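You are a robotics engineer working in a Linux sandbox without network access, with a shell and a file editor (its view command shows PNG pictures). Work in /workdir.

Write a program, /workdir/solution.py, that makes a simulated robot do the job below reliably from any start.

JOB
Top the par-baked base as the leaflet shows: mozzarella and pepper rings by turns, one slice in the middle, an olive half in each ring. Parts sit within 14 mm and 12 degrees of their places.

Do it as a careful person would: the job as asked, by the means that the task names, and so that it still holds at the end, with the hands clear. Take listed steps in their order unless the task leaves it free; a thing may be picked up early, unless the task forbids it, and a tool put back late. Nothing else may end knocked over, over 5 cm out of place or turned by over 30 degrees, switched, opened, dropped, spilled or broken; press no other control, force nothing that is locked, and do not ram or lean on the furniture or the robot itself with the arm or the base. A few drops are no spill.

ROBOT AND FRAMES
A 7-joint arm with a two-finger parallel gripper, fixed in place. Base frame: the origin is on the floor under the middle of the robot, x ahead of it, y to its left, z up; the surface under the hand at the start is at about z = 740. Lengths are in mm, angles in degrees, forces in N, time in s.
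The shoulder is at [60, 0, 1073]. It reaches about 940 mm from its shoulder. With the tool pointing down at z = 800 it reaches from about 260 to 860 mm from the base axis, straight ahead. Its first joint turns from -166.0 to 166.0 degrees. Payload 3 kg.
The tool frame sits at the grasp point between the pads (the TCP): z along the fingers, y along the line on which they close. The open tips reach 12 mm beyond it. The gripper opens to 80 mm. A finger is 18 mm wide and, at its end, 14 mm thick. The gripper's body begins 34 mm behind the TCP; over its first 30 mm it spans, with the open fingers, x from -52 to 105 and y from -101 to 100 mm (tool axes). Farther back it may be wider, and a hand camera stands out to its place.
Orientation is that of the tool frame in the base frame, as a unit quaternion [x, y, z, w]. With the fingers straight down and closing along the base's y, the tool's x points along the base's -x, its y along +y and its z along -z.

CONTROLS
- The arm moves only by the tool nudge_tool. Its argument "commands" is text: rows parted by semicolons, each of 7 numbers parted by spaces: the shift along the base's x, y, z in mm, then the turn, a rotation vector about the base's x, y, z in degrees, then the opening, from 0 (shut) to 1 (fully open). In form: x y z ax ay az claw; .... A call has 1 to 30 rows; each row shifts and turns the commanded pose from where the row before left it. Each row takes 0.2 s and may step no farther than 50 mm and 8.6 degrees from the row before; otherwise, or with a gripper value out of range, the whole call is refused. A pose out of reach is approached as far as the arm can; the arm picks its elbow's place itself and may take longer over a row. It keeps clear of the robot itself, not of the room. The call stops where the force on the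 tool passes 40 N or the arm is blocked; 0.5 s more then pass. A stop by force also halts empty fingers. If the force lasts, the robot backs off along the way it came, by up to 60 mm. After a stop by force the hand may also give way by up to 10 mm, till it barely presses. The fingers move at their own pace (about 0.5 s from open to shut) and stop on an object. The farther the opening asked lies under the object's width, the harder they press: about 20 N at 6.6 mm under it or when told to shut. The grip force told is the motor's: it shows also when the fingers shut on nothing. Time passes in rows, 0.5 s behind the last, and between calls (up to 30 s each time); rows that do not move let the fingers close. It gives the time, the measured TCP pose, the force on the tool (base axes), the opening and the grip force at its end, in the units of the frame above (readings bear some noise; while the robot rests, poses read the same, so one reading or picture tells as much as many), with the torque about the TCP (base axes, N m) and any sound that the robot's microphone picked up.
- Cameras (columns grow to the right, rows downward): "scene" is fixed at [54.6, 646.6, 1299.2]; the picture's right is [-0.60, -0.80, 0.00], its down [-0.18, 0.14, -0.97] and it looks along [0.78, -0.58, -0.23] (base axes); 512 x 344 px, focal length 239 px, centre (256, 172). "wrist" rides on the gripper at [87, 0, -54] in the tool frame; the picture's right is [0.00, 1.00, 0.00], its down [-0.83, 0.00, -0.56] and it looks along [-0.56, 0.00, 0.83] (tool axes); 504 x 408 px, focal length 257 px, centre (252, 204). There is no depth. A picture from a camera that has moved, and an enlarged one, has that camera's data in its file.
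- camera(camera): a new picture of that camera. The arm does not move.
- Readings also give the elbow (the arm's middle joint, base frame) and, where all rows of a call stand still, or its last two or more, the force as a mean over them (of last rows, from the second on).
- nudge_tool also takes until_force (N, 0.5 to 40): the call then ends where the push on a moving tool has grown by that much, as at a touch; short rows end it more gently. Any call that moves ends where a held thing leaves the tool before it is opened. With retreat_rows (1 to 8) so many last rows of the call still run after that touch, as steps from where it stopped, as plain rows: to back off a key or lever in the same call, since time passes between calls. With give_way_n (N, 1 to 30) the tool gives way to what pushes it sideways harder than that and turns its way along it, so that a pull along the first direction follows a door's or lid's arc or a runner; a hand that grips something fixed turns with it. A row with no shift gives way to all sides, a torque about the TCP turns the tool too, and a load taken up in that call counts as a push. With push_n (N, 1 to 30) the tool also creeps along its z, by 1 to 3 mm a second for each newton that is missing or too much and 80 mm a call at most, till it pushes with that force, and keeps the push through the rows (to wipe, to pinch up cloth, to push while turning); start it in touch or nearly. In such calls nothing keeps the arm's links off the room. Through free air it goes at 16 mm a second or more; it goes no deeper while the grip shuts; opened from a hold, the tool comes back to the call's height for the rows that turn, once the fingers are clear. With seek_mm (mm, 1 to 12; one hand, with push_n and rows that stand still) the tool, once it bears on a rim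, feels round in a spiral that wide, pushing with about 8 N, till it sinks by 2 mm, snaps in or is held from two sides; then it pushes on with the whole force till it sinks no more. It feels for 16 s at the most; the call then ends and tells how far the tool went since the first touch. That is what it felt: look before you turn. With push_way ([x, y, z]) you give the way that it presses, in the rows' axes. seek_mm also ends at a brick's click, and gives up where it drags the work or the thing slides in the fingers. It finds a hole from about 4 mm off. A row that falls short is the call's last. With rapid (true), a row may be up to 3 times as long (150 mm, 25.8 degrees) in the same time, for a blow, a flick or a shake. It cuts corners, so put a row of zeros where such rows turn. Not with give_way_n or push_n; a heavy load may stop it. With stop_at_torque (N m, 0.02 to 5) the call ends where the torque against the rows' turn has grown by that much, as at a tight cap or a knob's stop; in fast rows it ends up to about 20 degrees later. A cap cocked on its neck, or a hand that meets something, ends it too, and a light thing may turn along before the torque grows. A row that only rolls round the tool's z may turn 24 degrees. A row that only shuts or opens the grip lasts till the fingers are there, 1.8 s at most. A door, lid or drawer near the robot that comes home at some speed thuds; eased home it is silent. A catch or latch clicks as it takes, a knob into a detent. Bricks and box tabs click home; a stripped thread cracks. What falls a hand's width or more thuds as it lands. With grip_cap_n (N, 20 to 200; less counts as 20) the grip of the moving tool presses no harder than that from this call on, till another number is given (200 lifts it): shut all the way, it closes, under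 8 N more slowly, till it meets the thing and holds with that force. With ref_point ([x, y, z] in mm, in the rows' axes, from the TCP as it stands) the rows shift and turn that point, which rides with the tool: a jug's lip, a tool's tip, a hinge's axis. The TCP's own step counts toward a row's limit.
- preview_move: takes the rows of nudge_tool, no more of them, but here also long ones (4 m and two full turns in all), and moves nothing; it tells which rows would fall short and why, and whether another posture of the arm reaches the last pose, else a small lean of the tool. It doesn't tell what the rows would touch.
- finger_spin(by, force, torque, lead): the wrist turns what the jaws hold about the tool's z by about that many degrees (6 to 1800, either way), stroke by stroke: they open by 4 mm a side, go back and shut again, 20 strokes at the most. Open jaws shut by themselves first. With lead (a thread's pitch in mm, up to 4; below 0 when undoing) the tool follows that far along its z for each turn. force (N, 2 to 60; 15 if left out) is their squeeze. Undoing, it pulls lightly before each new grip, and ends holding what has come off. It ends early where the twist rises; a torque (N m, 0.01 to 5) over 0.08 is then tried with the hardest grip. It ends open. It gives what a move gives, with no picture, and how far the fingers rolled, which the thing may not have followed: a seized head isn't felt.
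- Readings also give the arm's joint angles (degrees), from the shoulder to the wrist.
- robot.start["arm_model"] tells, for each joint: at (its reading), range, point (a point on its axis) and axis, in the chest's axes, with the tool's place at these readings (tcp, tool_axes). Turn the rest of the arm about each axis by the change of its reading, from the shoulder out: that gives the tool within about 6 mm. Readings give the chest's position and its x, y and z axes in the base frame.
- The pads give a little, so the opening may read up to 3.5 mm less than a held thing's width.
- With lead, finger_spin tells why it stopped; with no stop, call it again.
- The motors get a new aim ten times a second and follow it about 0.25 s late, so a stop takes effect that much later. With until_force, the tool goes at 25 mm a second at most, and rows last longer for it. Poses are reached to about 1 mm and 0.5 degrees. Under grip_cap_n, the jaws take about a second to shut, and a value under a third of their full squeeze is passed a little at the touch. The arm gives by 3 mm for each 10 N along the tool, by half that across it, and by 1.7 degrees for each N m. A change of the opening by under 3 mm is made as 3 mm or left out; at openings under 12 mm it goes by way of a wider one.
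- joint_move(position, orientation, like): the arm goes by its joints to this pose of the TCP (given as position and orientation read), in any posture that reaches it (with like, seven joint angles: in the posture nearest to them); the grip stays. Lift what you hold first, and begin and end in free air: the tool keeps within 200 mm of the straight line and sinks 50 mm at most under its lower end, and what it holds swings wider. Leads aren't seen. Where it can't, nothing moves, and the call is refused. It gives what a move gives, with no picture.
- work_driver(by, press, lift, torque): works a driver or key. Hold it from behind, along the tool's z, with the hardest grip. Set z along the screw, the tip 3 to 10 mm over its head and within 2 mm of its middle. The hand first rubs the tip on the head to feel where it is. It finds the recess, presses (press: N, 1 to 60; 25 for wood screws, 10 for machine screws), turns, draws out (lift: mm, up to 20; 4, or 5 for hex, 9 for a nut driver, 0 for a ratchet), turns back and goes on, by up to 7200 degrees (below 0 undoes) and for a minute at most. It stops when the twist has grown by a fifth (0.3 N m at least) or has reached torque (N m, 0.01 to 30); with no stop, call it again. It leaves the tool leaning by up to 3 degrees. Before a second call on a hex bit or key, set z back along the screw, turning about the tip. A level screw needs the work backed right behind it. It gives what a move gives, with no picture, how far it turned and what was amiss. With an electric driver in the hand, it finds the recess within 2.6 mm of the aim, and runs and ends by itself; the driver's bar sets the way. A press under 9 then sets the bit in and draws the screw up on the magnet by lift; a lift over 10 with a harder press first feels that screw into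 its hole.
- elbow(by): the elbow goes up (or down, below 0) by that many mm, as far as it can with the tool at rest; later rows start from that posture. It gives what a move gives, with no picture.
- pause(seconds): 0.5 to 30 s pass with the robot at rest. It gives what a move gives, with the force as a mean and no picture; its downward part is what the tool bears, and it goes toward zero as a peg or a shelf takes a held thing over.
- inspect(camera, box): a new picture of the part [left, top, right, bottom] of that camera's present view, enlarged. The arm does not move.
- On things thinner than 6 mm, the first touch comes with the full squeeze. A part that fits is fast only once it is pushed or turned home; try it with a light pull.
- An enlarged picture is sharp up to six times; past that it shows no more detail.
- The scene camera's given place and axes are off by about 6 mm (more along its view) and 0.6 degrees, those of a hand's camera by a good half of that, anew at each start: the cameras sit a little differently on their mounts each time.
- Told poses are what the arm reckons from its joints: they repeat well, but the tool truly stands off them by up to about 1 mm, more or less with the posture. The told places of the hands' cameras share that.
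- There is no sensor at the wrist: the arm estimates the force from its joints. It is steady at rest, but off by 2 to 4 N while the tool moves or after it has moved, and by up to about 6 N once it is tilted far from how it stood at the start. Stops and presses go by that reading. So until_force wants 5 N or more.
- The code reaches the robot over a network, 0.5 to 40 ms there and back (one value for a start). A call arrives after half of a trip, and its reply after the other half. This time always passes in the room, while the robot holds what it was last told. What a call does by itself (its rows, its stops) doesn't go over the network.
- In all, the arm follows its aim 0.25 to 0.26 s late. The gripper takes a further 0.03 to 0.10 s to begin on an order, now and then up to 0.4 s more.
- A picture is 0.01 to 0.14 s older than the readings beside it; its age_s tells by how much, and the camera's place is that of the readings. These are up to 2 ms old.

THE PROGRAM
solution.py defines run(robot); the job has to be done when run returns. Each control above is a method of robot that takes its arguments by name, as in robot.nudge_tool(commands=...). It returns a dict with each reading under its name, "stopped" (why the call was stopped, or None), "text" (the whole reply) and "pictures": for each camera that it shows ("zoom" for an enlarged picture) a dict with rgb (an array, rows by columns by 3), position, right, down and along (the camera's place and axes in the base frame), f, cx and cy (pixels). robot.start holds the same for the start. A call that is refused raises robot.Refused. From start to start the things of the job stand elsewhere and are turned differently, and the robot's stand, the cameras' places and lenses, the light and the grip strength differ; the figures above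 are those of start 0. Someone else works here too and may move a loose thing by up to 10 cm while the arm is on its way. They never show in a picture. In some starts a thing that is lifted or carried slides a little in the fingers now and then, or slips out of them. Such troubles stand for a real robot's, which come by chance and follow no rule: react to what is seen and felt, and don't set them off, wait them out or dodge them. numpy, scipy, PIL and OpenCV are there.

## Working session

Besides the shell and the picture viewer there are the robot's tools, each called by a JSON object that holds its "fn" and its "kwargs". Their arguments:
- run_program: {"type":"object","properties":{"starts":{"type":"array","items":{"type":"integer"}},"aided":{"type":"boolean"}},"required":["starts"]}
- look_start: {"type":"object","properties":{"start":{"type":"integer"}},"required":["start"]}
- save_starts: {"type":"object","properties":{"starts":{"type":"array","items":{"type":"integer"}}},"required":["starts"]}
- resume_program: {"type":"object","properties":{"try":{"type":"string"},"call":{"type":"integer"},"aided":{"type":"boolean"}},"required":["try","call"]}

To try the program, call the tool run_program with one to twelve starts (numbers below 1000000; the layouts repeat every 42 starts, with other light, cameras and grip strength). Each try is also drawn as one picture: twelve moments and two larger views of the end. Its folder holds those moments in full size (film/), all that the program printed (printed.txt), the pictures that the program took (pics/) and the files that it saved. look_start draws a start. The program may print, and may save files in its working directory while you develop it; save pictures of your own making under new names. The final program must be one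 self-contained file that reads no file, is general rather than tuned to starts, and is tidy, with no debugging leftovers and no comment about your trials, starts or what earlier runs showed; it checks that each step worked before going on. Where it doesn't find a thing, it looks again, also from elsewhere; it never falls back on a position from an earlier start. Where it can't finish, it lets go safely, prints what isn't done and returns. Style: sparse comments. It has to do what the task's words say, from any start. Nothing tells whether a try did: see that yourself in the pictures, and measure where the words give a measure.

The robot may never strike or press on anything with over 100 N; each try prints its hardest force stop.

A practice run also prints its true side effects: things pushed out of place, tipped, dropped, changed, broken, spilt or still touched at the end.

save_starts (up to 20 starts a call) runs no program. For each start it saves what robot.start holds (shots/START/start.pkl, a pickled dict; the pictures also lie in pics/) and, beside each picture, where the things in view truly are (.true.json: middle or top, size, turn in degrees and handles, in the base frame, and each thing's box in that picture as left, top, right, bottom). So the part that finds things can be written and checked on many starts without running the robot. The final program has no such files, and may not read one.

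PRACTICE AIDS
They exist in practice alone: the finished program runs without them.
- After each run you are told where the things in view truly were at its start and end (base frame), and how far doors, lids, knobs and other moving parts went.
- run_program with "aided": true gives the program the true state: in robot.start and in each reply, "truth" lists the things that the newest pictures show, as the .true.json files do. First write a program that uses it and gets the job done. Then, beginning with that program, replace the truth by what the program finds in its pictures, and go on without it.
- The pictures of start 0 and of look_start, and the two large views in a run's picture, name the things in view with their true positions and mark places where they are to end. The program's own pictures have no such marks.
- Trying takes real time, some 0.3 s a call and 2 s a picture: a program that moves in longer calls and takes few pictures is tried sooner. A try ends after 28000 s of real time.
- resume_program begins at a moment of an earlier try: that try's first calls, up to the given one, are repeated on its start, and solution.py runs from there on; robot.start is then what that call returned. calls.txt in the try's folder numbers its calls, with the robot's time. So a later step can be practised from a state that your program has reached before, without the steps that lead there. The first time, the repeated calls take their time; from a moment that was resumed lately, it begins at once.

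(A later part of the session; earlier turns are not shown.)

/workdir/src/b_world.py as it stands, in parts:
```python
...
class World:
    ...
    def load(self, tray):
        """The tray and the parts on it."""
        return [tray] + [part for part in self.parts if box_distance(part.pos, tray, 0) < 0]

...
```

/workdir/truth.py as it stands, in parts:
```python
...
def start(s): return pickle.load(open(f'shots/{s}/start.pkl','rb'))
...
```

```bash
cd /workdir; cat src/c_arm.py src/d_plan.py
```

```text
CLOCK = [0.0]  #T
def trace(*a): open("trace.txt", "a").write("%5.1f " % CLOCK[0] + " ".join(map(str, a)) + "\n")  #T
SHOULDER = np.array([60.0, 0.0, 1073.0])
MAX_STRETCH = 714.0
YAW_RANGE = (-105.0, 192.0)
CAMERA, CAMERA_ALONG = np.array([87.0, 0.0, -54.0]), np.array([-0.56, 0.0, 0.83])
TIP, FINGER_HALF_WIDTH, FINGER_THICKNESS, FULL_OPENING = 12.3, 9.0, 14.0, 80.0
HAND = np.array([*itertools.product((-52, 0, 40), np.linspace(-101, 101, 13), (-34, -75)),
                 *itertools.product((70, 105), (-25, 0, 25), (-36, -90))], float)


def attitude(yaw, tilt):
    """Tool axes for fingers that point down and lean by tilt toward yaw; they close across that direction."""
    angles = np.stack(np.broadcast_arrays(yaw, 180.0 - np.asarray(tilt)), -1)
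    return Rotation.from_euler("ZY", angles, degrees=True).as_matrix()


def placed(points, position, axes):
    return position[..., None, :] + points @ np.swapaxes(axes, -1, -2)


def stretch(position, axes):
    """Distance from the shoulder to the wrist joint."""
    along = axes[..., 2]
    d = position - 207 * along - SHOULDER
    axial = np.sum(d * along, -1)
    return np.hypot(axial, np.linalg.norm(d - axial[..., None] * along, axis=-1) - 88)


def wrist_angle(yaw, position):
    return yaw - np.degrees(np.arctan2(position[..., 1], position[..., 0]))


class Arm:
    def __init__(self, robot):
        self.robot = robot
        self.opening = FULL_OPENING
        self.keep_out = None
        self.take(robot.start)

    def take(self, reading):
        self.reading = reading
        CLOCK[0] = reading["time"]  #T
        self.position = np.array(reading["position"], float)
        self.axes = Rotation.from_quat(reading["orientation"]).as_matrix()
        middle = azimuth(self.position) + np.mean(YAW_RANGE)
        self.yaw = middle + wrap(azimuth(self.axes[:, 1]) - 90 - middle)
        self.tilt = float(np.degrees(np.arctan2(self.axes[:, 2] @ heading(self.yaw), -self.axes[2, 2])))

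    def fingers(self):
        """Convex pieces that cover the fingers."""
        tip = list(itertools.product((-10.5, 10.5), (-0.3, 16), (-10, 13.3)))
        link = [*itertools.product((-11, 11), (6, 19), (-6,)), *itertools.product((-14, 14), (10, 32), (-36,))]
        return [placed((np.array(piece) + [0, self.reading["opening"] / 2, 0]) * [1, side, 1], self.position, self.axes)
                for piece in (tip, link) for side in (1, -1)]

    def send(self, steps, **options):
        claw = self.opening / FULL_OPENING
        rows = "; ".join(" ".join(f"{value:.4f}" for value in (*step, claw)) for step in steps)
        self.take(self.robot.nudge_tool(commands=rows, **options))
        return self.reading["stopped"]

    def set_jaws(self, opening, **options):
        self.opening = opening
        self.send(np.zeros((2, 6)), **options)

    def path(self, position, yaw, tilt, step):
        """Rows that swing round the base to the pose, drawn in where it is out of reach or near the leaflet."""
        ends = [[np.hypot(*p[:2]), azimuth(p), p[2], y, t]
                for p, y, t in ((self.position, self.yaw, self.tilt), (position, yaw, tilt))]
        radius, bearing, z, yaws, tilts = np.linspace(*ends, 150).T.copy()
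        axes = attitude(yaws, tilts)
        for _ in range(200):
            points = heading(bearing) * radius[:, None] + UP * z[:, None]
            too_far = stretch(points, axes) > MAX_STRETCH + 2
            if self.keep_out:
                too_far |= self.keep_out(placed(HAND, points, axes)).min(axis=1) < 2
            if not too_far.any():
                break
            radius[too_far] -= 1.5
        points[0] = self.position
        effort = np.maximum(np.linalg.norm(np.diff(points, axis=0), axis=1) / step,
                            np.hypot(np.diff(yaws), np.diff(tilts)) / 7.8)
        effort = np.append(0, np.cumsum(effort + 1e-9))
        marks = np.linspace(0, effort[-1], int(np.ceil(effort[-1])) + 1)
        way = np.stack([np.interp(marks, effort, column) for column in (*points.T, yaws, tilts)], -1)
        turns = Rotation.from_matrix([self.axes, *attitude(way[1:, 3], way[1:, 4])])
        return np.hstack([np.diff(way[:, :3], axis=0), (turns[1:] * turns[:-1].inv()).as_rotvec(degrees=True)])

    def move(self, position, yaw=None, tilt=None, opening=None, step=45.0, **options):
        """Goes to the pose; returns why it was stopped, or None."""
        if opening is not None:
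            self.opening = opening
        rows = self.path(position, self.yaw if yaw is None else yaw, self.tilt if tilt is None else tilt, step)
        rows = np.vstack([rows, np.zeros(6)])
        for first in range(0, len(rows), 30):
            stopped = self.send(rows[first:first + 30], **options)
            if stopped:
                trace("   STOP", stopped, self.position, position.round(1), self.reading["contact_force"])  #T
                return stopped
        return None

    def rise(self, z, step=25.0):
        """Goes straight up to that height, also through stops for a part that seems to have left the fingers."""
        goal, yaw, tilt = self.position * [1, 1, 0] + UP * z, self.yaw, self.tilt
        for _ in range(3):
            if self.position[2] > z - 3 or not self.move(goal, yaw, tilt, step=step):
                return

    def aim(self, point, yaw, tilt, distance, opening=FULL_OPENING):
        """Puts the camera at that distance from the point, looking at it."""
        position = point - attitude(yaw, tilt) @ (CAMERA + distance * CAMERA_ALONG)
        yaw += np.clip(wrist_angle(yaw, position), *YAW_RANGE) - wrist_angle(yaw, position)
        self.move(position, yaw, tilt, opening)


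TILTS = (0, -5, -10, -15, -20, -25, -30, -35, -40, 5, 10)
RIM_OPENING = 18.0


@dataclass
class Grip:
    """A tool pose and the openings with which it takes a part."""
    position: np.ndarray
    yaw: float
    tilt: float
    wide: float
    shut: float
    cost: float


def finger_points(narrow, wide):
    """Points on both fingers, in tool axes, as they sweep between two openings."""
    narrow, wide = (np.asarray(opening, float)[..., None] / 2 for opening in (narrow, wide))
    face = [(x, share, 0, TIP) for x in np.linspace(-1, 1, 5) for share in np.linspace(0, 1, 5)]
    flank = [(x, share, flare, z) for x in (-1, 1) for share in (0, 0.5, 1)
             for flare, z in ((0, 7), (0, 1), (3, -8), (12, -24))]
    x, share, flare, z = np.array(face + flank).T
    y = narrow + share * (wide + FINGER_THICKNESS + flare - narrow)
    finger = np.stack(np.broadcast_arrays(x * FINGER_HALF_WIDTH, y, z), -1)
    return np.concatenate([finger, finger * [1, -1, 1]], axis=-2)


def tip_depth(tilt):
    return TIP * np.cos(np.radians(tilt)) + FINGER_HALF_WIDTH * np.abs(np.sin(np.radians(tilt)))


def pose_cost(world, arm, position, yaw, tilt):
    """How awkward these tool poses are; infinite where the arm can't take them or the hand would touch something."""
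    axes, wrist = attitude(yaw, tilt), wrist_angle(yaw, position)
    reach = stretch(position, axes)
    cost = 0.04 * np.maximum(reach - 695, 0) + 0.003 * np.abs(wrist - 20) + 0.002 * np.abs(yaw - arm.yaw)
    fine = (reach < MAX_STRETCH) & (wrist > YAW_RANGE[0]) & (wrist < YAW_RANGE[1])
    fine[fine] = world.clearance(placed(HAND, position[fine], axes[fine]), gap=3).min(axis=-1) > 5
    return np.where(fine, cost, np.inf)


def crowding(room, wanted):
    return np.where(room > 1.0, 4 * (np.maximum(wanted - room, 0) / wanted) ** 2, np.inf)


def holds(part):
    """Ways to take a part: yaw, shift along the pads, width there, wide and shut opening, and cost."""
    if part.kind is SLICE:
        return [(yaw, 0, 46, wide, 43, cost)
                for yaw in np.arange(0, 180, 7.5) for wide, cost in ((57, 0), (53, 0.8))]
    if part.kind is RING:
        flats, corners = part.yaw + np.array([45, 135]), part.yaw + np.array([0, 90])
        return ([(yaw, along, 45.4, wide, 42, cost + abs(along) / 8) for yaw in flats
                 for along in (0, -4, 4, -8, 8) for wide, cost in ((58, 0), (53, 0.8))]
                + [(yaw, 0, 52, wide, 47.5, cost) for yaw in corners for wide, cost in ((62, 2.0), (58, 2.6))])
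    ways = []
    for skew in np.arange(-75, 91, 7.5):
        width = 2 * np.hypot(*(heading(skew)[:2] * [9, 11.5]))
        ways += [(part.yaw + skew, along, width, width + extra, width - 4.2,
                  cost + abs(along) / 5 + 0.3 * (skew != 0) + abs(skew) / 60 + 0.5 * (abs(skew) > 16))
                 for along in (0, -2.5, 2.5) for extra, cost in ((10, 0), (6, 0.6))]
    return ways


def plan_grip(world, arm, part, shunned=()):
    """The best grip on a part whose fingers and hand are clear of everything else, or None."""
    tilts = TILTS if part.kind is not OLIVE or part.slope.any() else TILTS[:7]
    lifts = (2.0, 3.5) if not part.slope.any() else (0.0, 2.0, 3.5)
    yaw, along, width, wide, shut, cost, half_turns, tilt, lift = np.array(
        [(*way, *rest) for way in holds(part) for rest in itertools.product((-1, 0, 1), tilts, lifts)], float).T
    middle = azimuth(part.pos) + np.mean(YAW_RANGE)
    yaw = middle + wrap(yaw - middle, 180) + 180 * half_turns
    axes = attitude(yaw, tilt)
    corner = FINGER_HALF_WIDTH - np.minimum(FINGER_HALF_WIDTH, 1.7 / np.tan(np.radians(np.abs(tilt) + 0.01)))
    pad = np.stack([np.sign(tilt) * corner, 0 * tilt, TIP + 0 * tilt], -1)
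    offset = heading(yaw) * along[:, None]
    position = part.pos + offset - np.einsum("nij,nj->ni", axes, pad)
    position[:, 2] = part.pos[2] + offset @ part.slope + lift + tip_depth(tilt)
    level_tilt = tilt - np.degrees(np.arctan(heading(yaw) @ part.slope))
    cost = (cost + np.abs(lift - 2) * 0.8 + np.abs(level_tilt) * (0.12 if part.kind is OLIVE else 0.035)
            + 0.05 * np.maximum(level_tilt, 0) + 12 * np.abs(heading(yaw + 90) @ part.slope))
    for bad_yaw in shunned:
        cost += 1.2 * (np.abs(wrap(yaw - bad_yaw, 180)) < 20)
    wrist = wrist_angle(yaw, position)
    live = np.flatnonzero((stretch(position, axes) < MAX_STRETCH) & (wrist > YAW_RANGE[0]) & (wrist < YAW_RANGE[1]))
    best = None
    for batch in np.array_split(live[np.argsort(cost[live])], len(live) // 300 + 1):
        if not len(batch) or best and cost[batch[0]] > best.cost:
            break
        fingers = placed(finger_points(width[batch], wide[batch]), position[batch], axes[batch])
        total = (cost[batch] + crowding(world.clearance(fingers, [part]).min(axis=1), 5.0)
                 + pose_cost(world, arm, position[batch], yaw[batch], tilt[batch]))
        i = batch[np.argmin(total)]
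        if total.min() < (best.cost if best else np.inf):
            best = Grip(position[i], yaw[i], tilt[i], wide[i], shut[i], total.min())
    return best


@dataclass
class Held:
    """A part in the fingers: its place in tool axes, its yaw from the tool's, and the tilt that keeps it level."""
    kind: Kind
    offset: np.ndarray
    yaw: float
    tilt: float
    grip: Grip

    def is_square(self):
        """Whether the pads lie on its flat sides, so that its yaw can be trusted."""
        return not self.kind.period or abs(wrap(self.yaw - 45 * (self.kind is RING), self.kind.period)) < 20

    def thing(self, arm):
        return Thing(self.kind, arm.position + arm.axes @ self.offset, arm.yaw + self.yaw,
                     heading(arm.yaw) * np.tan(np.radians(arm.tilt - self.tilt)))


def plan_release(world, arm, held, place):
    """The tool's position and yaw that let the part down at the place from as low as the fingers can go, or None."""
    turns = np.arange(-180, 180, held.kind.period or 7.5)
    middle = azimuth(place.pos) + np.mean(YAW_RANGE)
    yaw, drop = np.array([*itertools.product(middle + wrap(place.yaw - held.yaw + turns - middle),
                                             np.arange(2.5, 19, 1.5))]).T
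    tilt = np.full(len(yaw), held.tilt)
    axes = attitude(yaw, tilt)
    position = place.pos + UP * drop[:, None] - axes @ held.offset
    fingers = placed(finger_points(held.grip.shut, held.grip.wide + 2), position, axes)
    cost = (0.4 * drop + crowding(world.clearance(fingers, gap=2.0).min(axis=1), 4.0)
            + pose_cost(world, arm, position, yaw, tilt))
    best = np.argmin(cost)
    return (position[best], yaw[best]) if np.isfinite(cost[best]) else None


def plan_push(world, arm, part):
    """Start, end, yaw and tilt of a stroke of the shut fingers that slides a part into the open, or None.

    A ring is dragged from inside, other parts are pushed from behind.
    """
    kind, best = part.kind, (-10.0, None)
    top = part.pos[2] + kind.height
    travel = np.linspace(0, 36, 8) if kind is RING else np.linspace(-12, 14, 8) - kind.radius
    fingers = (finger_points(0, 0) - UP * TIP) * [1.2, 1.1, 1]
    middle = azimuth(part.pos) + np.mean(YAW_RANGE)
    for way in np.arange(0, 360, 15.0):
        ahead = part.pos + UP + heading(way) * np.linspace(0, kind.radius + 8, 5)[:, None]
        room = world.clearance(ahead, [part], 0, 60)
        if room[1:].min() <= min(room[0], kind.radius) or room[-1] < room[0] + 2:
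            continue
        tips = part.pos + heading(way) * travel[:, None]
        yaws = (part.yaw + np.add.outer([45, 135, 225, 315], [0, -5, 5, -10, 10]).ravel() if kind is RING
                else way + np.array([0, 180]))
        for tilt, yaw in itertools.product(TILTS, middle + wrap(yaws - middle)):
            axes = attitude(yaw, tilt)
            position, rating = tips - TIP * axes[:, 2], room[-1] - room[0] - 0.2 * abs(tilt)
            if rating <= best[0] or stretch(position + UP * 8, axes).max() > MAX_STRETCH:
                continue
            swept = placed(fingers, tips, axes)
            lift = UP * np.max(np.maximum(world.heights(swept, [part]) + 1.3, part.pos[2] + 3) - swept[..., 2])
            swept, position = swept + lift, position + lift
            if swept[..., 2].min() < top - 1.2:
                gap = part_distance(swept[0, swept[0, :, 2] < top + 1], part).min()
                rating -= (8 * max(1 - gap, 0) + 99 * (gap < -0.2)
                           + pose_cost(world, arm, position, np.full(8, yaw), np.full(8, tilt)).max())
                best = max(best, (rating, (position[0], position[-1], yaw, tilt)), key=lambda b: b[0])
    return best[1]


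def plan_haul(world, arm, part, tray, limit):
    """The least slide of its tray toward the robot after which a part can be got at, or None."""
    load = world.load(tray)
    for distance in np.arange(50, limit + 1, 30):
        motion = distance * heading(near_end(tray))
        shift(load, motion)
        way = plan_grip(world, arm, part) or plan_push(world, arm, part)
        shift(load, -motion)
        if way:
            return motion
    return None


def plan_rim_grip(world, arm, tray):
    """A grip on the rim at the tray's near end, or None."""
    end, middle = near_end(tray), azimuth(tray.pos) + np.mean(YAW_RANGE)
    across, yaw = np.array([*itertools.product(np.arange(-65, 66, 5), middle + wrap(np.array([-90, 90]) + end - middle))]).T
    position = (tray.pos + heading(end) * (TRAY_HALF[0] - RIM_WIDTH / 2) + heading(end + 90) * across[:, None]
                + UP * (TRAY_FLOOR - TABLE + 2 + TIP))
    fingers = placed(finger_points(RIM_WIDTH, RIM_OPENING), position, attitude(yaw, 0.0))
    cost = (np.abs(across) / 40 + crowding(world.clearance(fingers, [tray]).min(axis=1), 6.0)
            + pose_cost(world, arm, position, yaw, 0 * yaw))
    i = np.argmin(cost)
    return Grip(position[i], yaw[i], 0.0, RIM_OPENING, 0.0, cost[i]) if np.isfinite(cost[i]) else None


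def spare_place(world, kind, yaw):
    """A free spot on a tray for a part that is in the way."""
    spots = np.concatenate([grid(tray.pos, tray.yaw, 90, 50, 10).reshape(-1, 3) for tray in world.trays])
    spots[:, 2] = TRAY_FLOOR
    own = np.array([min(world.trays, key=lambda t: spacing(t.pos, s)).kind is TRAYS[kind is SLICE] for s in spots])
    rating = world.clearance(spots + UP * 2, far=60) + 15 * own - 0.08 * np.hypot(*spots.T[:2])
    return Thing(kind, spots[np.argmax(rating)], yaw)
```

{"fn": "save_starts", "kwargs": {"starts": [80,122]}}

```text
shots/80: start.pkl, pics/000_scene.true.json, pics/000_wrist.true.json
shots/122: start.pkl, pics/000_scene.true.json, pics/000_wrist.true.json
```

```bash
cd /workdir; grep -h " mount " runs/02[3-6]*/trace.txt | cut -c1-110; ls runs/026_start80/pics | head -40; ls runs/026_start80
```

```text
 21.6 mount [ 1.5  1.   3.7  0.2 -0.   0.1] base [713.2 -20.3 759. ] facing 0.3 [5, 4, 4] 2
 26.7 mount [-0.5  1.6 -4.9 -0.1  0.1  0.1] base [662.9 -19.2 759. ] facing -0.0 [5, 4, 4] 2
 22.6 mount [ 3.1  0.5  2.3  0.  -0.2  0.2] base [711.5  78.8 759. ] facing 1.0 [5, 4, 5] 2
 27.9 mount [ 5.   0.3 -2.9 -0.5 -0.1  0.3] base [550.8 453.8 759. ] facing 45.0 [5, 4, 4] 1
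 21.4 mount [-1.7  0.4  4.9 -0.1 -0.1  0. ] base [712.5 -70.2 759. ] facing 0.5 [5, 4, 4] 2
 28.2 mount [-2.9 -3.8  6.4  0.1  0.  -0.3] base [662.4 -71.2 759. ] facing 0.0 [5, 4, 4] 2
 20.8 mount [ 2.  -0.4  0.9 -0.  -0.2  0.3] base [663.1  30.6 759. ] facing -0.2 [5, 4, 4] 2
 27.5 mount [-2.6 -1.5  6.5 -0.  -0.2  0.3] base [412.2 595.3 759. ] facing 43.1 [5, 4, 4] 2
 23.4 mount [ 2.7 -1.3  1.9 -0.3  0.1  0. ] base [553.8 451.9 759. ] facing 44.9 [5, 4, 4] 2
 23.2 mount [ 1.   0.2 -1.6 -0.2 -0.2  0.1] base [711.7 -20.2 759. ] facing 1.4 [5, 4, 4] 2
 23.6 mount [ 4.7  3.7 -6.3 -0.2  0.   0.3] base [551.5 454.5 759. ] facing 45.0 [5, 4, 4] 2
 24.0 mount [-2.   0.6  5.5 -0.  -0.2  0.1] base [713.1 -70.7 759. ] facing 0.5 [5, 4, 4] 2
 22.9 mount [-2.7 -1.3  7.   0.  -0.2  0.3] base [411.9 595.2 759. ] facing 43.1 [5, 4, 4] 2
 19.9 mount [-0.6  0.1 -0.5 -0.1  0.2  0.2] base [481.5 523.5 759. ] facing 44.8 [5, 4, 4] 2
 19.4 mount [-1.2 -4.6  6.9  0.1 -0.4  0.4] base [661.7 -21.  759. ] facing 0.3 [5, 4, 4] 2
 19.5 mount [ 2.7  0.  -0.6  0.  -0.1  0.3] base [662.9 -21.6 759. ] facing -0.1 [5, 4, 4] 2
 20.2 mount [ 2.4  0.2 -6.9 -0.3 -0.2 -0. ] base [712.3 -71.4 759. ] facing -0.4 [5, 4, 5] 2
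 19.9 mount [-2.1 -0.6 -1.1 -0.1 -0.5 -0. ] base [411.3 595.3 759. ] facing 45.8 [5, 4, 4] 2
 20.0 mount [-0.7  2.7 -1.5 -0.1 -0.2  0.2] base [480.2 523.  759. ] facing 44.9 [5, 4, 4] 2
 19.7 mount [ 1.1 -0.2  0.8  0.1 -0.2  0.1] base [712.5 -20.7 759. ] facing -0.2 [5, 4, 4] 2
 19.4 mount [-1.4 -0.7  8.1 -0.3 -0.2 -0. ] base [662.4 -21.1 759. ] facing 0.6 [5, 4, 4] 2
 23.0 mount [ 2.  -0.4  5.9 -0.2 -0.   0.1] base [553.1 454.4 759. ] facing 44.8 [5, 4, 4] 2
 20.5 mount [-0.2  2.3 -6.  -0.2 -0.5 -0. ] base [711.6 -68.9 759. ] facing 0.1 [5, 4, 4] 2
 20.6 mount [ 6.  -1.8 -7.3 -0.3  0.   0.3] base [663.3  29.4 759. ] facing -0.2 [5, 4, 4] 2
 20.5 mount [ 3.   3.5 -0.3  0.2 -0.1  0.1] base [661.8 -68.3 759. ] facing 0.0 [5, 4, 4] 2
 20.9 mount [-0.4  2.4 -5.7 -0.1 -0.5 -0.1] base [711.5 -68.8 759. ] facing 0.1 [5, 4, 4] 2
 19.9 mount [-0.3 -0.5 -3.  -0.1 -0.2 -0. ] base [713.4 -19.3 759. ] facing 0.1 [5, 4, 4] 2
 20.4 mount [ 1.2  1.1  1.9  0.1 -0.3 -0.2] base [662.6  30.6 759. ] facing 0.8 [5, 4, 4] 2
 20.5 mount [-0.6 -1.7 -2.4  0.1  0.1 -0.1] base [713.1  79.1 759. ] facing -0.0 [5, 4, 4] 2
 22.1 mount [-0.9  3.3  4.  -0.2  0.3 -0.1] base [662.2 -18.9 759. ] facing -0.1 [5, 4, 4] 2
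 20.8 mount [-4.7  0.5 -0.2  0.2  0.2  0. ] base [663.1  29.3 759. ] facing -0.1 [5, 4, 4] 2
 22.0 mount [ 0.9 -0.3  0.8 -0.  -0.   0.1] base [661.2 -19.  759. ] facing 0.8 [5, 4, 4] 2
 20.9 mount [-0.4  1.  -1.5 -0.   0.2 -0. ] base [661.7  77.3 759. ] facing 1.5 [5, 4, 4] 2
 20.7 mount [ 2.2 -2.1  0.2 -0.2 -0.2  0. ] base [663.3 -21.7 759. ] facing 0.2 [5, 4, 4] 2
 22.1 mount [-2.4 -6.3  3.2 -0.2  0.2 -0. ] base [666.1  78.1 759. ] facing -0.4 [5, 4, 4] 2
 20.3 mount [ 1.1  3.6  1.9  0.1 -0.1  0.1] base [714.4 -70.7 759. ] facing -0.1 [5, 4, 4] 2
 21.0 mount [ 2.  -0.2 -2.  -0.1  0.  -0.1] base [660.8 -19.6 759. ] facing -0.2 [5, 4, 4] 2
000_scene.json
000_scene.png
000_wrist.json
000_wrist.png
001_scene.json
001_scene.png
003_wrist.json
003_wrist.png
006_wrist.json
006_wrist.png
008_wrist.json
008_wrist.png
011_wrist.json
011_wrist.png
013_wrist.json
013_wrist.png
016_wrist.json
016_wrist.png
019_wrist.json
019_wrist.png
021_wrist.json
021_wrist.png
026_wrist.json
026_wrist.png
028_wrist.json
028_wrist.png
031_wrist.json
031_wrist.png
035_wrist.json
035_wrist.png
038_wrist.json
038_wrist.png
040_wrist.json
040_wrist.png
045_wrist.json
045_wrist.png
047_wrist.json
047_wrist.png
049_wrist.json
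049_wrist.png
calls.txt
film
film.png
pics
printed.txt
solution.py
trace.txt
```

```bash
cd /workdir; python3 - <<'E'
import pickle, json, numpy as np
for s in (38,80,122,39,37):
    d=pickle.load(open(f'shots/{s}/start.pkl','rb'))
    print(s, {k:v for k,v in d.items() if k not in('pictures','text','arm_model','truth')})
    print('  ', d['arm_model'].get('tcp'), d['arm_model'].keys() if isinstance(d['arm_model'],dict) else None)
    print('  ', {k:(np.round(v,3).tolist() if k!='rgb' else v.shape) for k,v in d['pictures']['wrist'].items() if k!='path' and not isinstance(v,str)})
    t=json.load(open(f'shots/{s}/pics/000_scene.true.json'))
    for x in (t if isinstance(t,list) else t.get('things',t)):
        if s in (38,80): print('     ',x)
E
```

```text
38 {'stopped': None, 'time': 0.0, 'position': [409.0, 351.3, 1051.4], 'orientation': [0.0, 1.0, 0.0, 0.0], 'contact_force': [0.0, 0.0, 0.0], 'wrist_torque': [0.0, 0.0, 0.0], 'opening': 80.1, 'grip_force': 0.0, 'joint angles': [45.1, -7.6, 0.0, 130.5, 0.0, 57.2, 45.2], 'elbow': [88.0, 28.1, 1397.0], 'chest position': [-0.0, 0.0, 1072.9], 'chest axes': [[1.0, 0.0004, 0.0], [-0.0004, 1.0, 0.0], [0.0, 0.0, 1.0]]}
   [409.2, 351.2, -21.6] dict_keys(['at', 'range', 'point', 'axis', 'slides', 'tcp', 'tool_axes'])
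   {'position': [321.8, 352.3, 1105.3], 'right': [-0.001, 1.0, 0.0], 'down': [0.827, 0.0, 0.562], 'along': [0.562, 0.001, -0.827], 'f': 256.6, 'cx': 252.0, 'cy': 204.0, 'age_s': 0.108, 'rgb': (408, 504, 3)}
      {'name': 'mozzarella slice', 'centre': [589.0, 305.0, 749.0], 'size': [46.0, 46.0, 10.0], 'yaw': -45.0, 'tilt': 0, 'foot_top_z': [744.0, 754.0], 'box': [218, 178, 226, 183]}
      {'name': 'mozzarella slice', 'centre': [632.0, 385.0, 749.0], 'size': [46.0, 46.0, 10.0], 'yaw': 52.0, 'tilt': 0, 'foot_top_z': [744.0, 754.0]}
      {'name': 'mozzarella slice', 'centre': [674.0, 304.0, 749.0], 'size': [46.0, 46.0, 10.0], 'yaw': 9.0, 'tilt': 0, 'foot_top_z': [744.0, 754.0], 'box': [230, 173, 237, 178]}
      {'name': 'mozzarella slice', 'centre': [718.0, 384.0, 749.0], 'size': [46.0, 46.0, 10.0], 'yaw': 171.0, 'tilt': 0, 'foot_top_z': [744.0, 754.0]}
      {'name': 'mozzarella slice', 'centre': [759.0, 304.0, 749.0], 'size': [46.0, 46.0, 10.0], 'yaw': -162.0, 'tilt': 0, 'foot_top_z': [744.0, 754.0]}
      {'name': 'green pepper ring', 'centre': [752.0, -150.0, 748.0], 'size': [52.0, 52.0, 9.0], 'yaw': 45.0, 'tilt': 0, 'foot_top_z': [744.0, 753.0], 'box': [293, 202, 304, 210]}
      {'name': 'green pepper ring', 'centre': [752.0, -230.0, 748.0], 'size': [52.0, 52.0, 9.0], 'yaw': 92.0, 'tilt': 0, 'foot_top_z': [744.0, 753.0], 'box': [306, 210, 317, 218]}
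      {'name': 'green pepper ring', 'centre': [672.0, -150.0, 748.0], 'size': [52.0, 52.0, 9.0], 'yaw': 26.0, 'tilt': 0, 'foot_top_z': [744.0, 753.0], 'box': [282, 209, 293, 217]}
      {'name': 'green pepper ring', 'centre': [672.0, -230.0, 748.0], 'size': [52.0, 52.0, 9.0], 'yaw': 17.0, 'tilt': 0, 'foot_top_z': [744.0, 753.0], 'box': [295, 218, 306, 226]}
      {'name': 'black tray', 'centre': [674.0, 344.0, 745.0], 'size': [190.0, 270.0, 11.0], 'yaw': -91.0, 'tilt': 0, 'foot_top_z': [740.0, 751.0], 'box': [204, 162, 255, 188]}
80 {'stopped': None, 'time': 0.0, 'position': [387.2, -293.2, 1097.1], 'orientation': [-0.001, 1.0, -0.002, 0.004], 'contact_force': [0.0, 0.0, 0.0], 'wrist_torque': [0.0, 0.0, 0.0], 'opening': 80.0, 'grip_force': 0.1, 'joint angles': [7.4, -28.9, -44.1, 135.5, -21.2, 67.1, -24.5], 'elbow': [-32.9, -69.9, 1378.1], 'chest position': [-0.2, -0.0, 1073.0], 'chest axes': [[1.0, 0.0, 0.0], [0.0, 1.0, 0.0], [0.0, 0.0, 1.0]]}
   [387.2, -293.2, 24.2] dict_keys(['at', 'range', 'point', 'axis', 'slides', 'tcp', 'tool_axes'])
   {'position': [301.2, -292.8, 1150.3], 'right': [-0.002, 1.0, -0.004], 'down': [0.821, 0.004, 0.571], 'along': [0.571, -0.002, -0.821], 'f': 256.6, 'cx': 252.0, 'cy': 204.0, 'age_s': 0.039, 'rgb': (408, 504, 3)}
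      {'name': 'mozzarella slice', 'centre': [589.0, 305.0, 749.0], 'size': [46.0, 46.0, 10.0], 'yaw': -46.0, 'tilt': 0, 'foot_top_z': [744.0, 754.0], 'box': [123, 172, 136, 180]}
      {'name': 'mozzarella slice', 'centre': [632.0, 384.0, 749.0], 'size': [46.0, 46.0, 10.0], 'yaw': 52.0, 'tilt': 0, 'foot_top_z': [744.0, 754.0], 'box': [128, 162, 139, 169]}
      {'name': 'mozzarella slice', 'centre': [674.0, 304.0, 749.0], 'size': [46.0, 46.0, 10.0], 'yaw': 9.0, 'tilt': 0, 'foot_top_z': [744.0, 754.0], 'box': [144, 165, 156, 172]}
      {'name': 'mozzarella slice', 'centre': [718.0, 384.0, 749.0], 'size': [46.0, 46.0, 10.0], 'yaw': 171.0, 'tilt': 0, 'foot_top_z': [744.0, 754.0], 'box': [147, 156, 158, 162]}
      {'name': 'mozzarella slice', 'centre': [759.0, 303.0, 749.0], 'size': [46.0, 46.0, 10.0], 'yaw': -162.0, 'tilt': 0, 'foot_top_z': [744.0, 754.0], 'box': [164, 159, 175, 165]}
      {'name': 'green pepper ring', 'centre': [752.0, -150.0, 748.0], 'size': [52.0, 52.0, 9.0], 'yaw': 44.0, 'tilt': 0, 'foot_top_z': [744.0, 753.0], 'box': [222, 207, 238, 220]}
      {'name': 'green pepper ring', 'centre': [752.0, -230.0, 748.0], 'size': [52.0, 52.0, 9.0], 'yaw': 92.0, 'tilt': 0, 'foot_top_z': [744.0, 753.0], 'box': [238, 220, 253, 233]}
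      {'name': 'green pepper ring', 'centre': [672.0, -150.0, 748.0], 'size': [52.0, 52.0, 9.0], 'yaw': 26.0, 'tilt': 0, 'foot_top_z': [744.0, 753.0], 'box': [201, 219, 217, 232]}
      {'name': 'green pepper ring', 'centre': [672.0, -230.0, 748.0], 'size': [52.0, 52.0, 9.0], 'yaw': 17.0, 'tilt': 0, 'foot_top_z': [744.0, 753.0], 'box': [216, 233, 233, 247]}
      {'name': 'black olive half', 'centre': [609.0, -155.0, 749.0], 'size': [23.0, 18.0, 10.0], 'yaw': 178.0, 'tilt': 0, 'foot_top_z': [744.0, 754.0], 'box': [188, 234, 196, 240]}
      {'name': 'black olive half', 'centre': [612.0, -249.0, 749.0], 'size': [23.0, 18.0, 10.0], 'yaw': -140.0, 'tilt': 0, 'foot_top_z': [744.0, 754.0], 'box': [208, 252, 214, 260]}
      {'name': 'black olive half', 'centre': [567.0, -155.0, 749.0], 'size': [23.0, 18.0, 10.0], 'yaw': 167.0, 'tilt': 0, 'foot_top_z': [744.0, 754.0], 'box': [175, 241, 183, 248]}
      {'name': 'black olive half', 'centre': [567.0, -225.0, 749.0], 'size': [23.0, 18.0, 10.0], 'yaw': 165.0, 'tilt': 0, 'foot_top_z': [744.0, 754.0], 'box': [187, 256, 196, 264]}
122 {'stopped': None, 'time': 0.0, 'position': [397.1, -278.7, 1017.5], 'orientation': [-0.001, 1.0, -0.001, -0.002], 'contact_force': [0.0, 0.0, 0.0], 'wrist_torque': [0.0, 0.0, 0.0], 'opening': 80.1, 'grip_force': 0.0, 'joint angles': [9.2, -22.1, -47.6, 142.9, -20.3, 54.2, -24.1], 'elbow': [3.8, -70.9, 1387.1], 'chest position': [0.0, 0.0, 1073.1], 'chest axes': [[1.0, 0.0, 0.0], [0.0, 1.0, 0.0], [0.0, 0.0, 1.0]]}
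   [397.2, -278.8, -55.5] dict_keys(['at', 'range', 'point', 'axis', 'slides', 'tcp', 'tool_axes'])
   {'position': [310.2, -279.8, 1071.6], 'right': [-0.001, 1.0, -0.0], 'down': [0.829, 0.001, 0.559], 'along': [0.559, 0.0, -0.829], 'f': 256.6, 'cx': 252.0, 'cy': 204.0, 'age_s': 0.025, 'rgb': (408, 504, 3)}
39 {'stopped': None, 'time': 0.0, 'position': [327.6, -348.5, 1015.8], 'orientation': [-0.001, 1.0, 0.001, -0.001], 'contact_force': [0.0, 0.0, 0.0], 'wrist_torque': [0.0, 0.0, 0.0], 'opening': 79.9, 'grip_force': 0.2, 'joint angles': [-50.9, -14.4, -1.5, 143.2, -0.5, 51.3, -52.2], 'elbow': [59.1, -2.3, 1400.1], 'chest position': [0.1, -0.1, 1072.9], 'chest axes': [[1.0, 0.0004, 0.0], [-0.0004, 1.0, 0.0], [0.0, 0.0, 1.0]]}
   [327.7, -348.7, -57.1] dict_keys(['at', 'range', 'point', 'axis', 'slides', 'tcp', 'tool_axes'])
   {'position': [241.5, -349.9, 1069.9], 'right': [-0.002, 1.0, 0.002], 'down': [0.827, 0.001, 0.562], 'along': [0.562, 0.003, -0.827], 'f': 256.6, 'cx': 252.0, 'cy': 204.0, 'age_s': 0.028, 'rgb': (408, 504, 3)}
37 {'stopped': None, 'time': 0.0, 'position': [374.0, 309.1, 1079.9], 'orientation': [0.0, 1.0, 0.0, 0.0], 'contact_force': [0.0, 0.0, 0.0], 'wrist_torque': [0.0, 0.0, 0.0], 'opening': 80.0, 'grip_force': 0.0, 'joint angles': [42.6, -18.8, 1.9, 137.5, 0.7, 61.3, 44.0], 'elbow': [40.1, -14.1, 1398.9], 'chest position': [0.0, 0.0, 1073.0], 'chest axes': [[1.0, 0.0, 0.0], [0.0, 1.0, 0.0], [0.0, 0.0, 1.0]]}
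   [373.9, 309.1, 6.9] dict_keys(['at', 'range', 'point', 'axis', 'slides', 'tcp', 'tool_axes'])
   {'position': [287.1, 310.2, 1133.6], 'right': [0.0, 1.0, 0.002], 'down': [0.827, -0.001, 0.562], 'along': [0.562, 0.001, -0.827], 'f': 256.6, 'cx': 252.0, 'cy': 204.0, 'age_s': 0.034, 'rgb': (408, 504, 3)}
```

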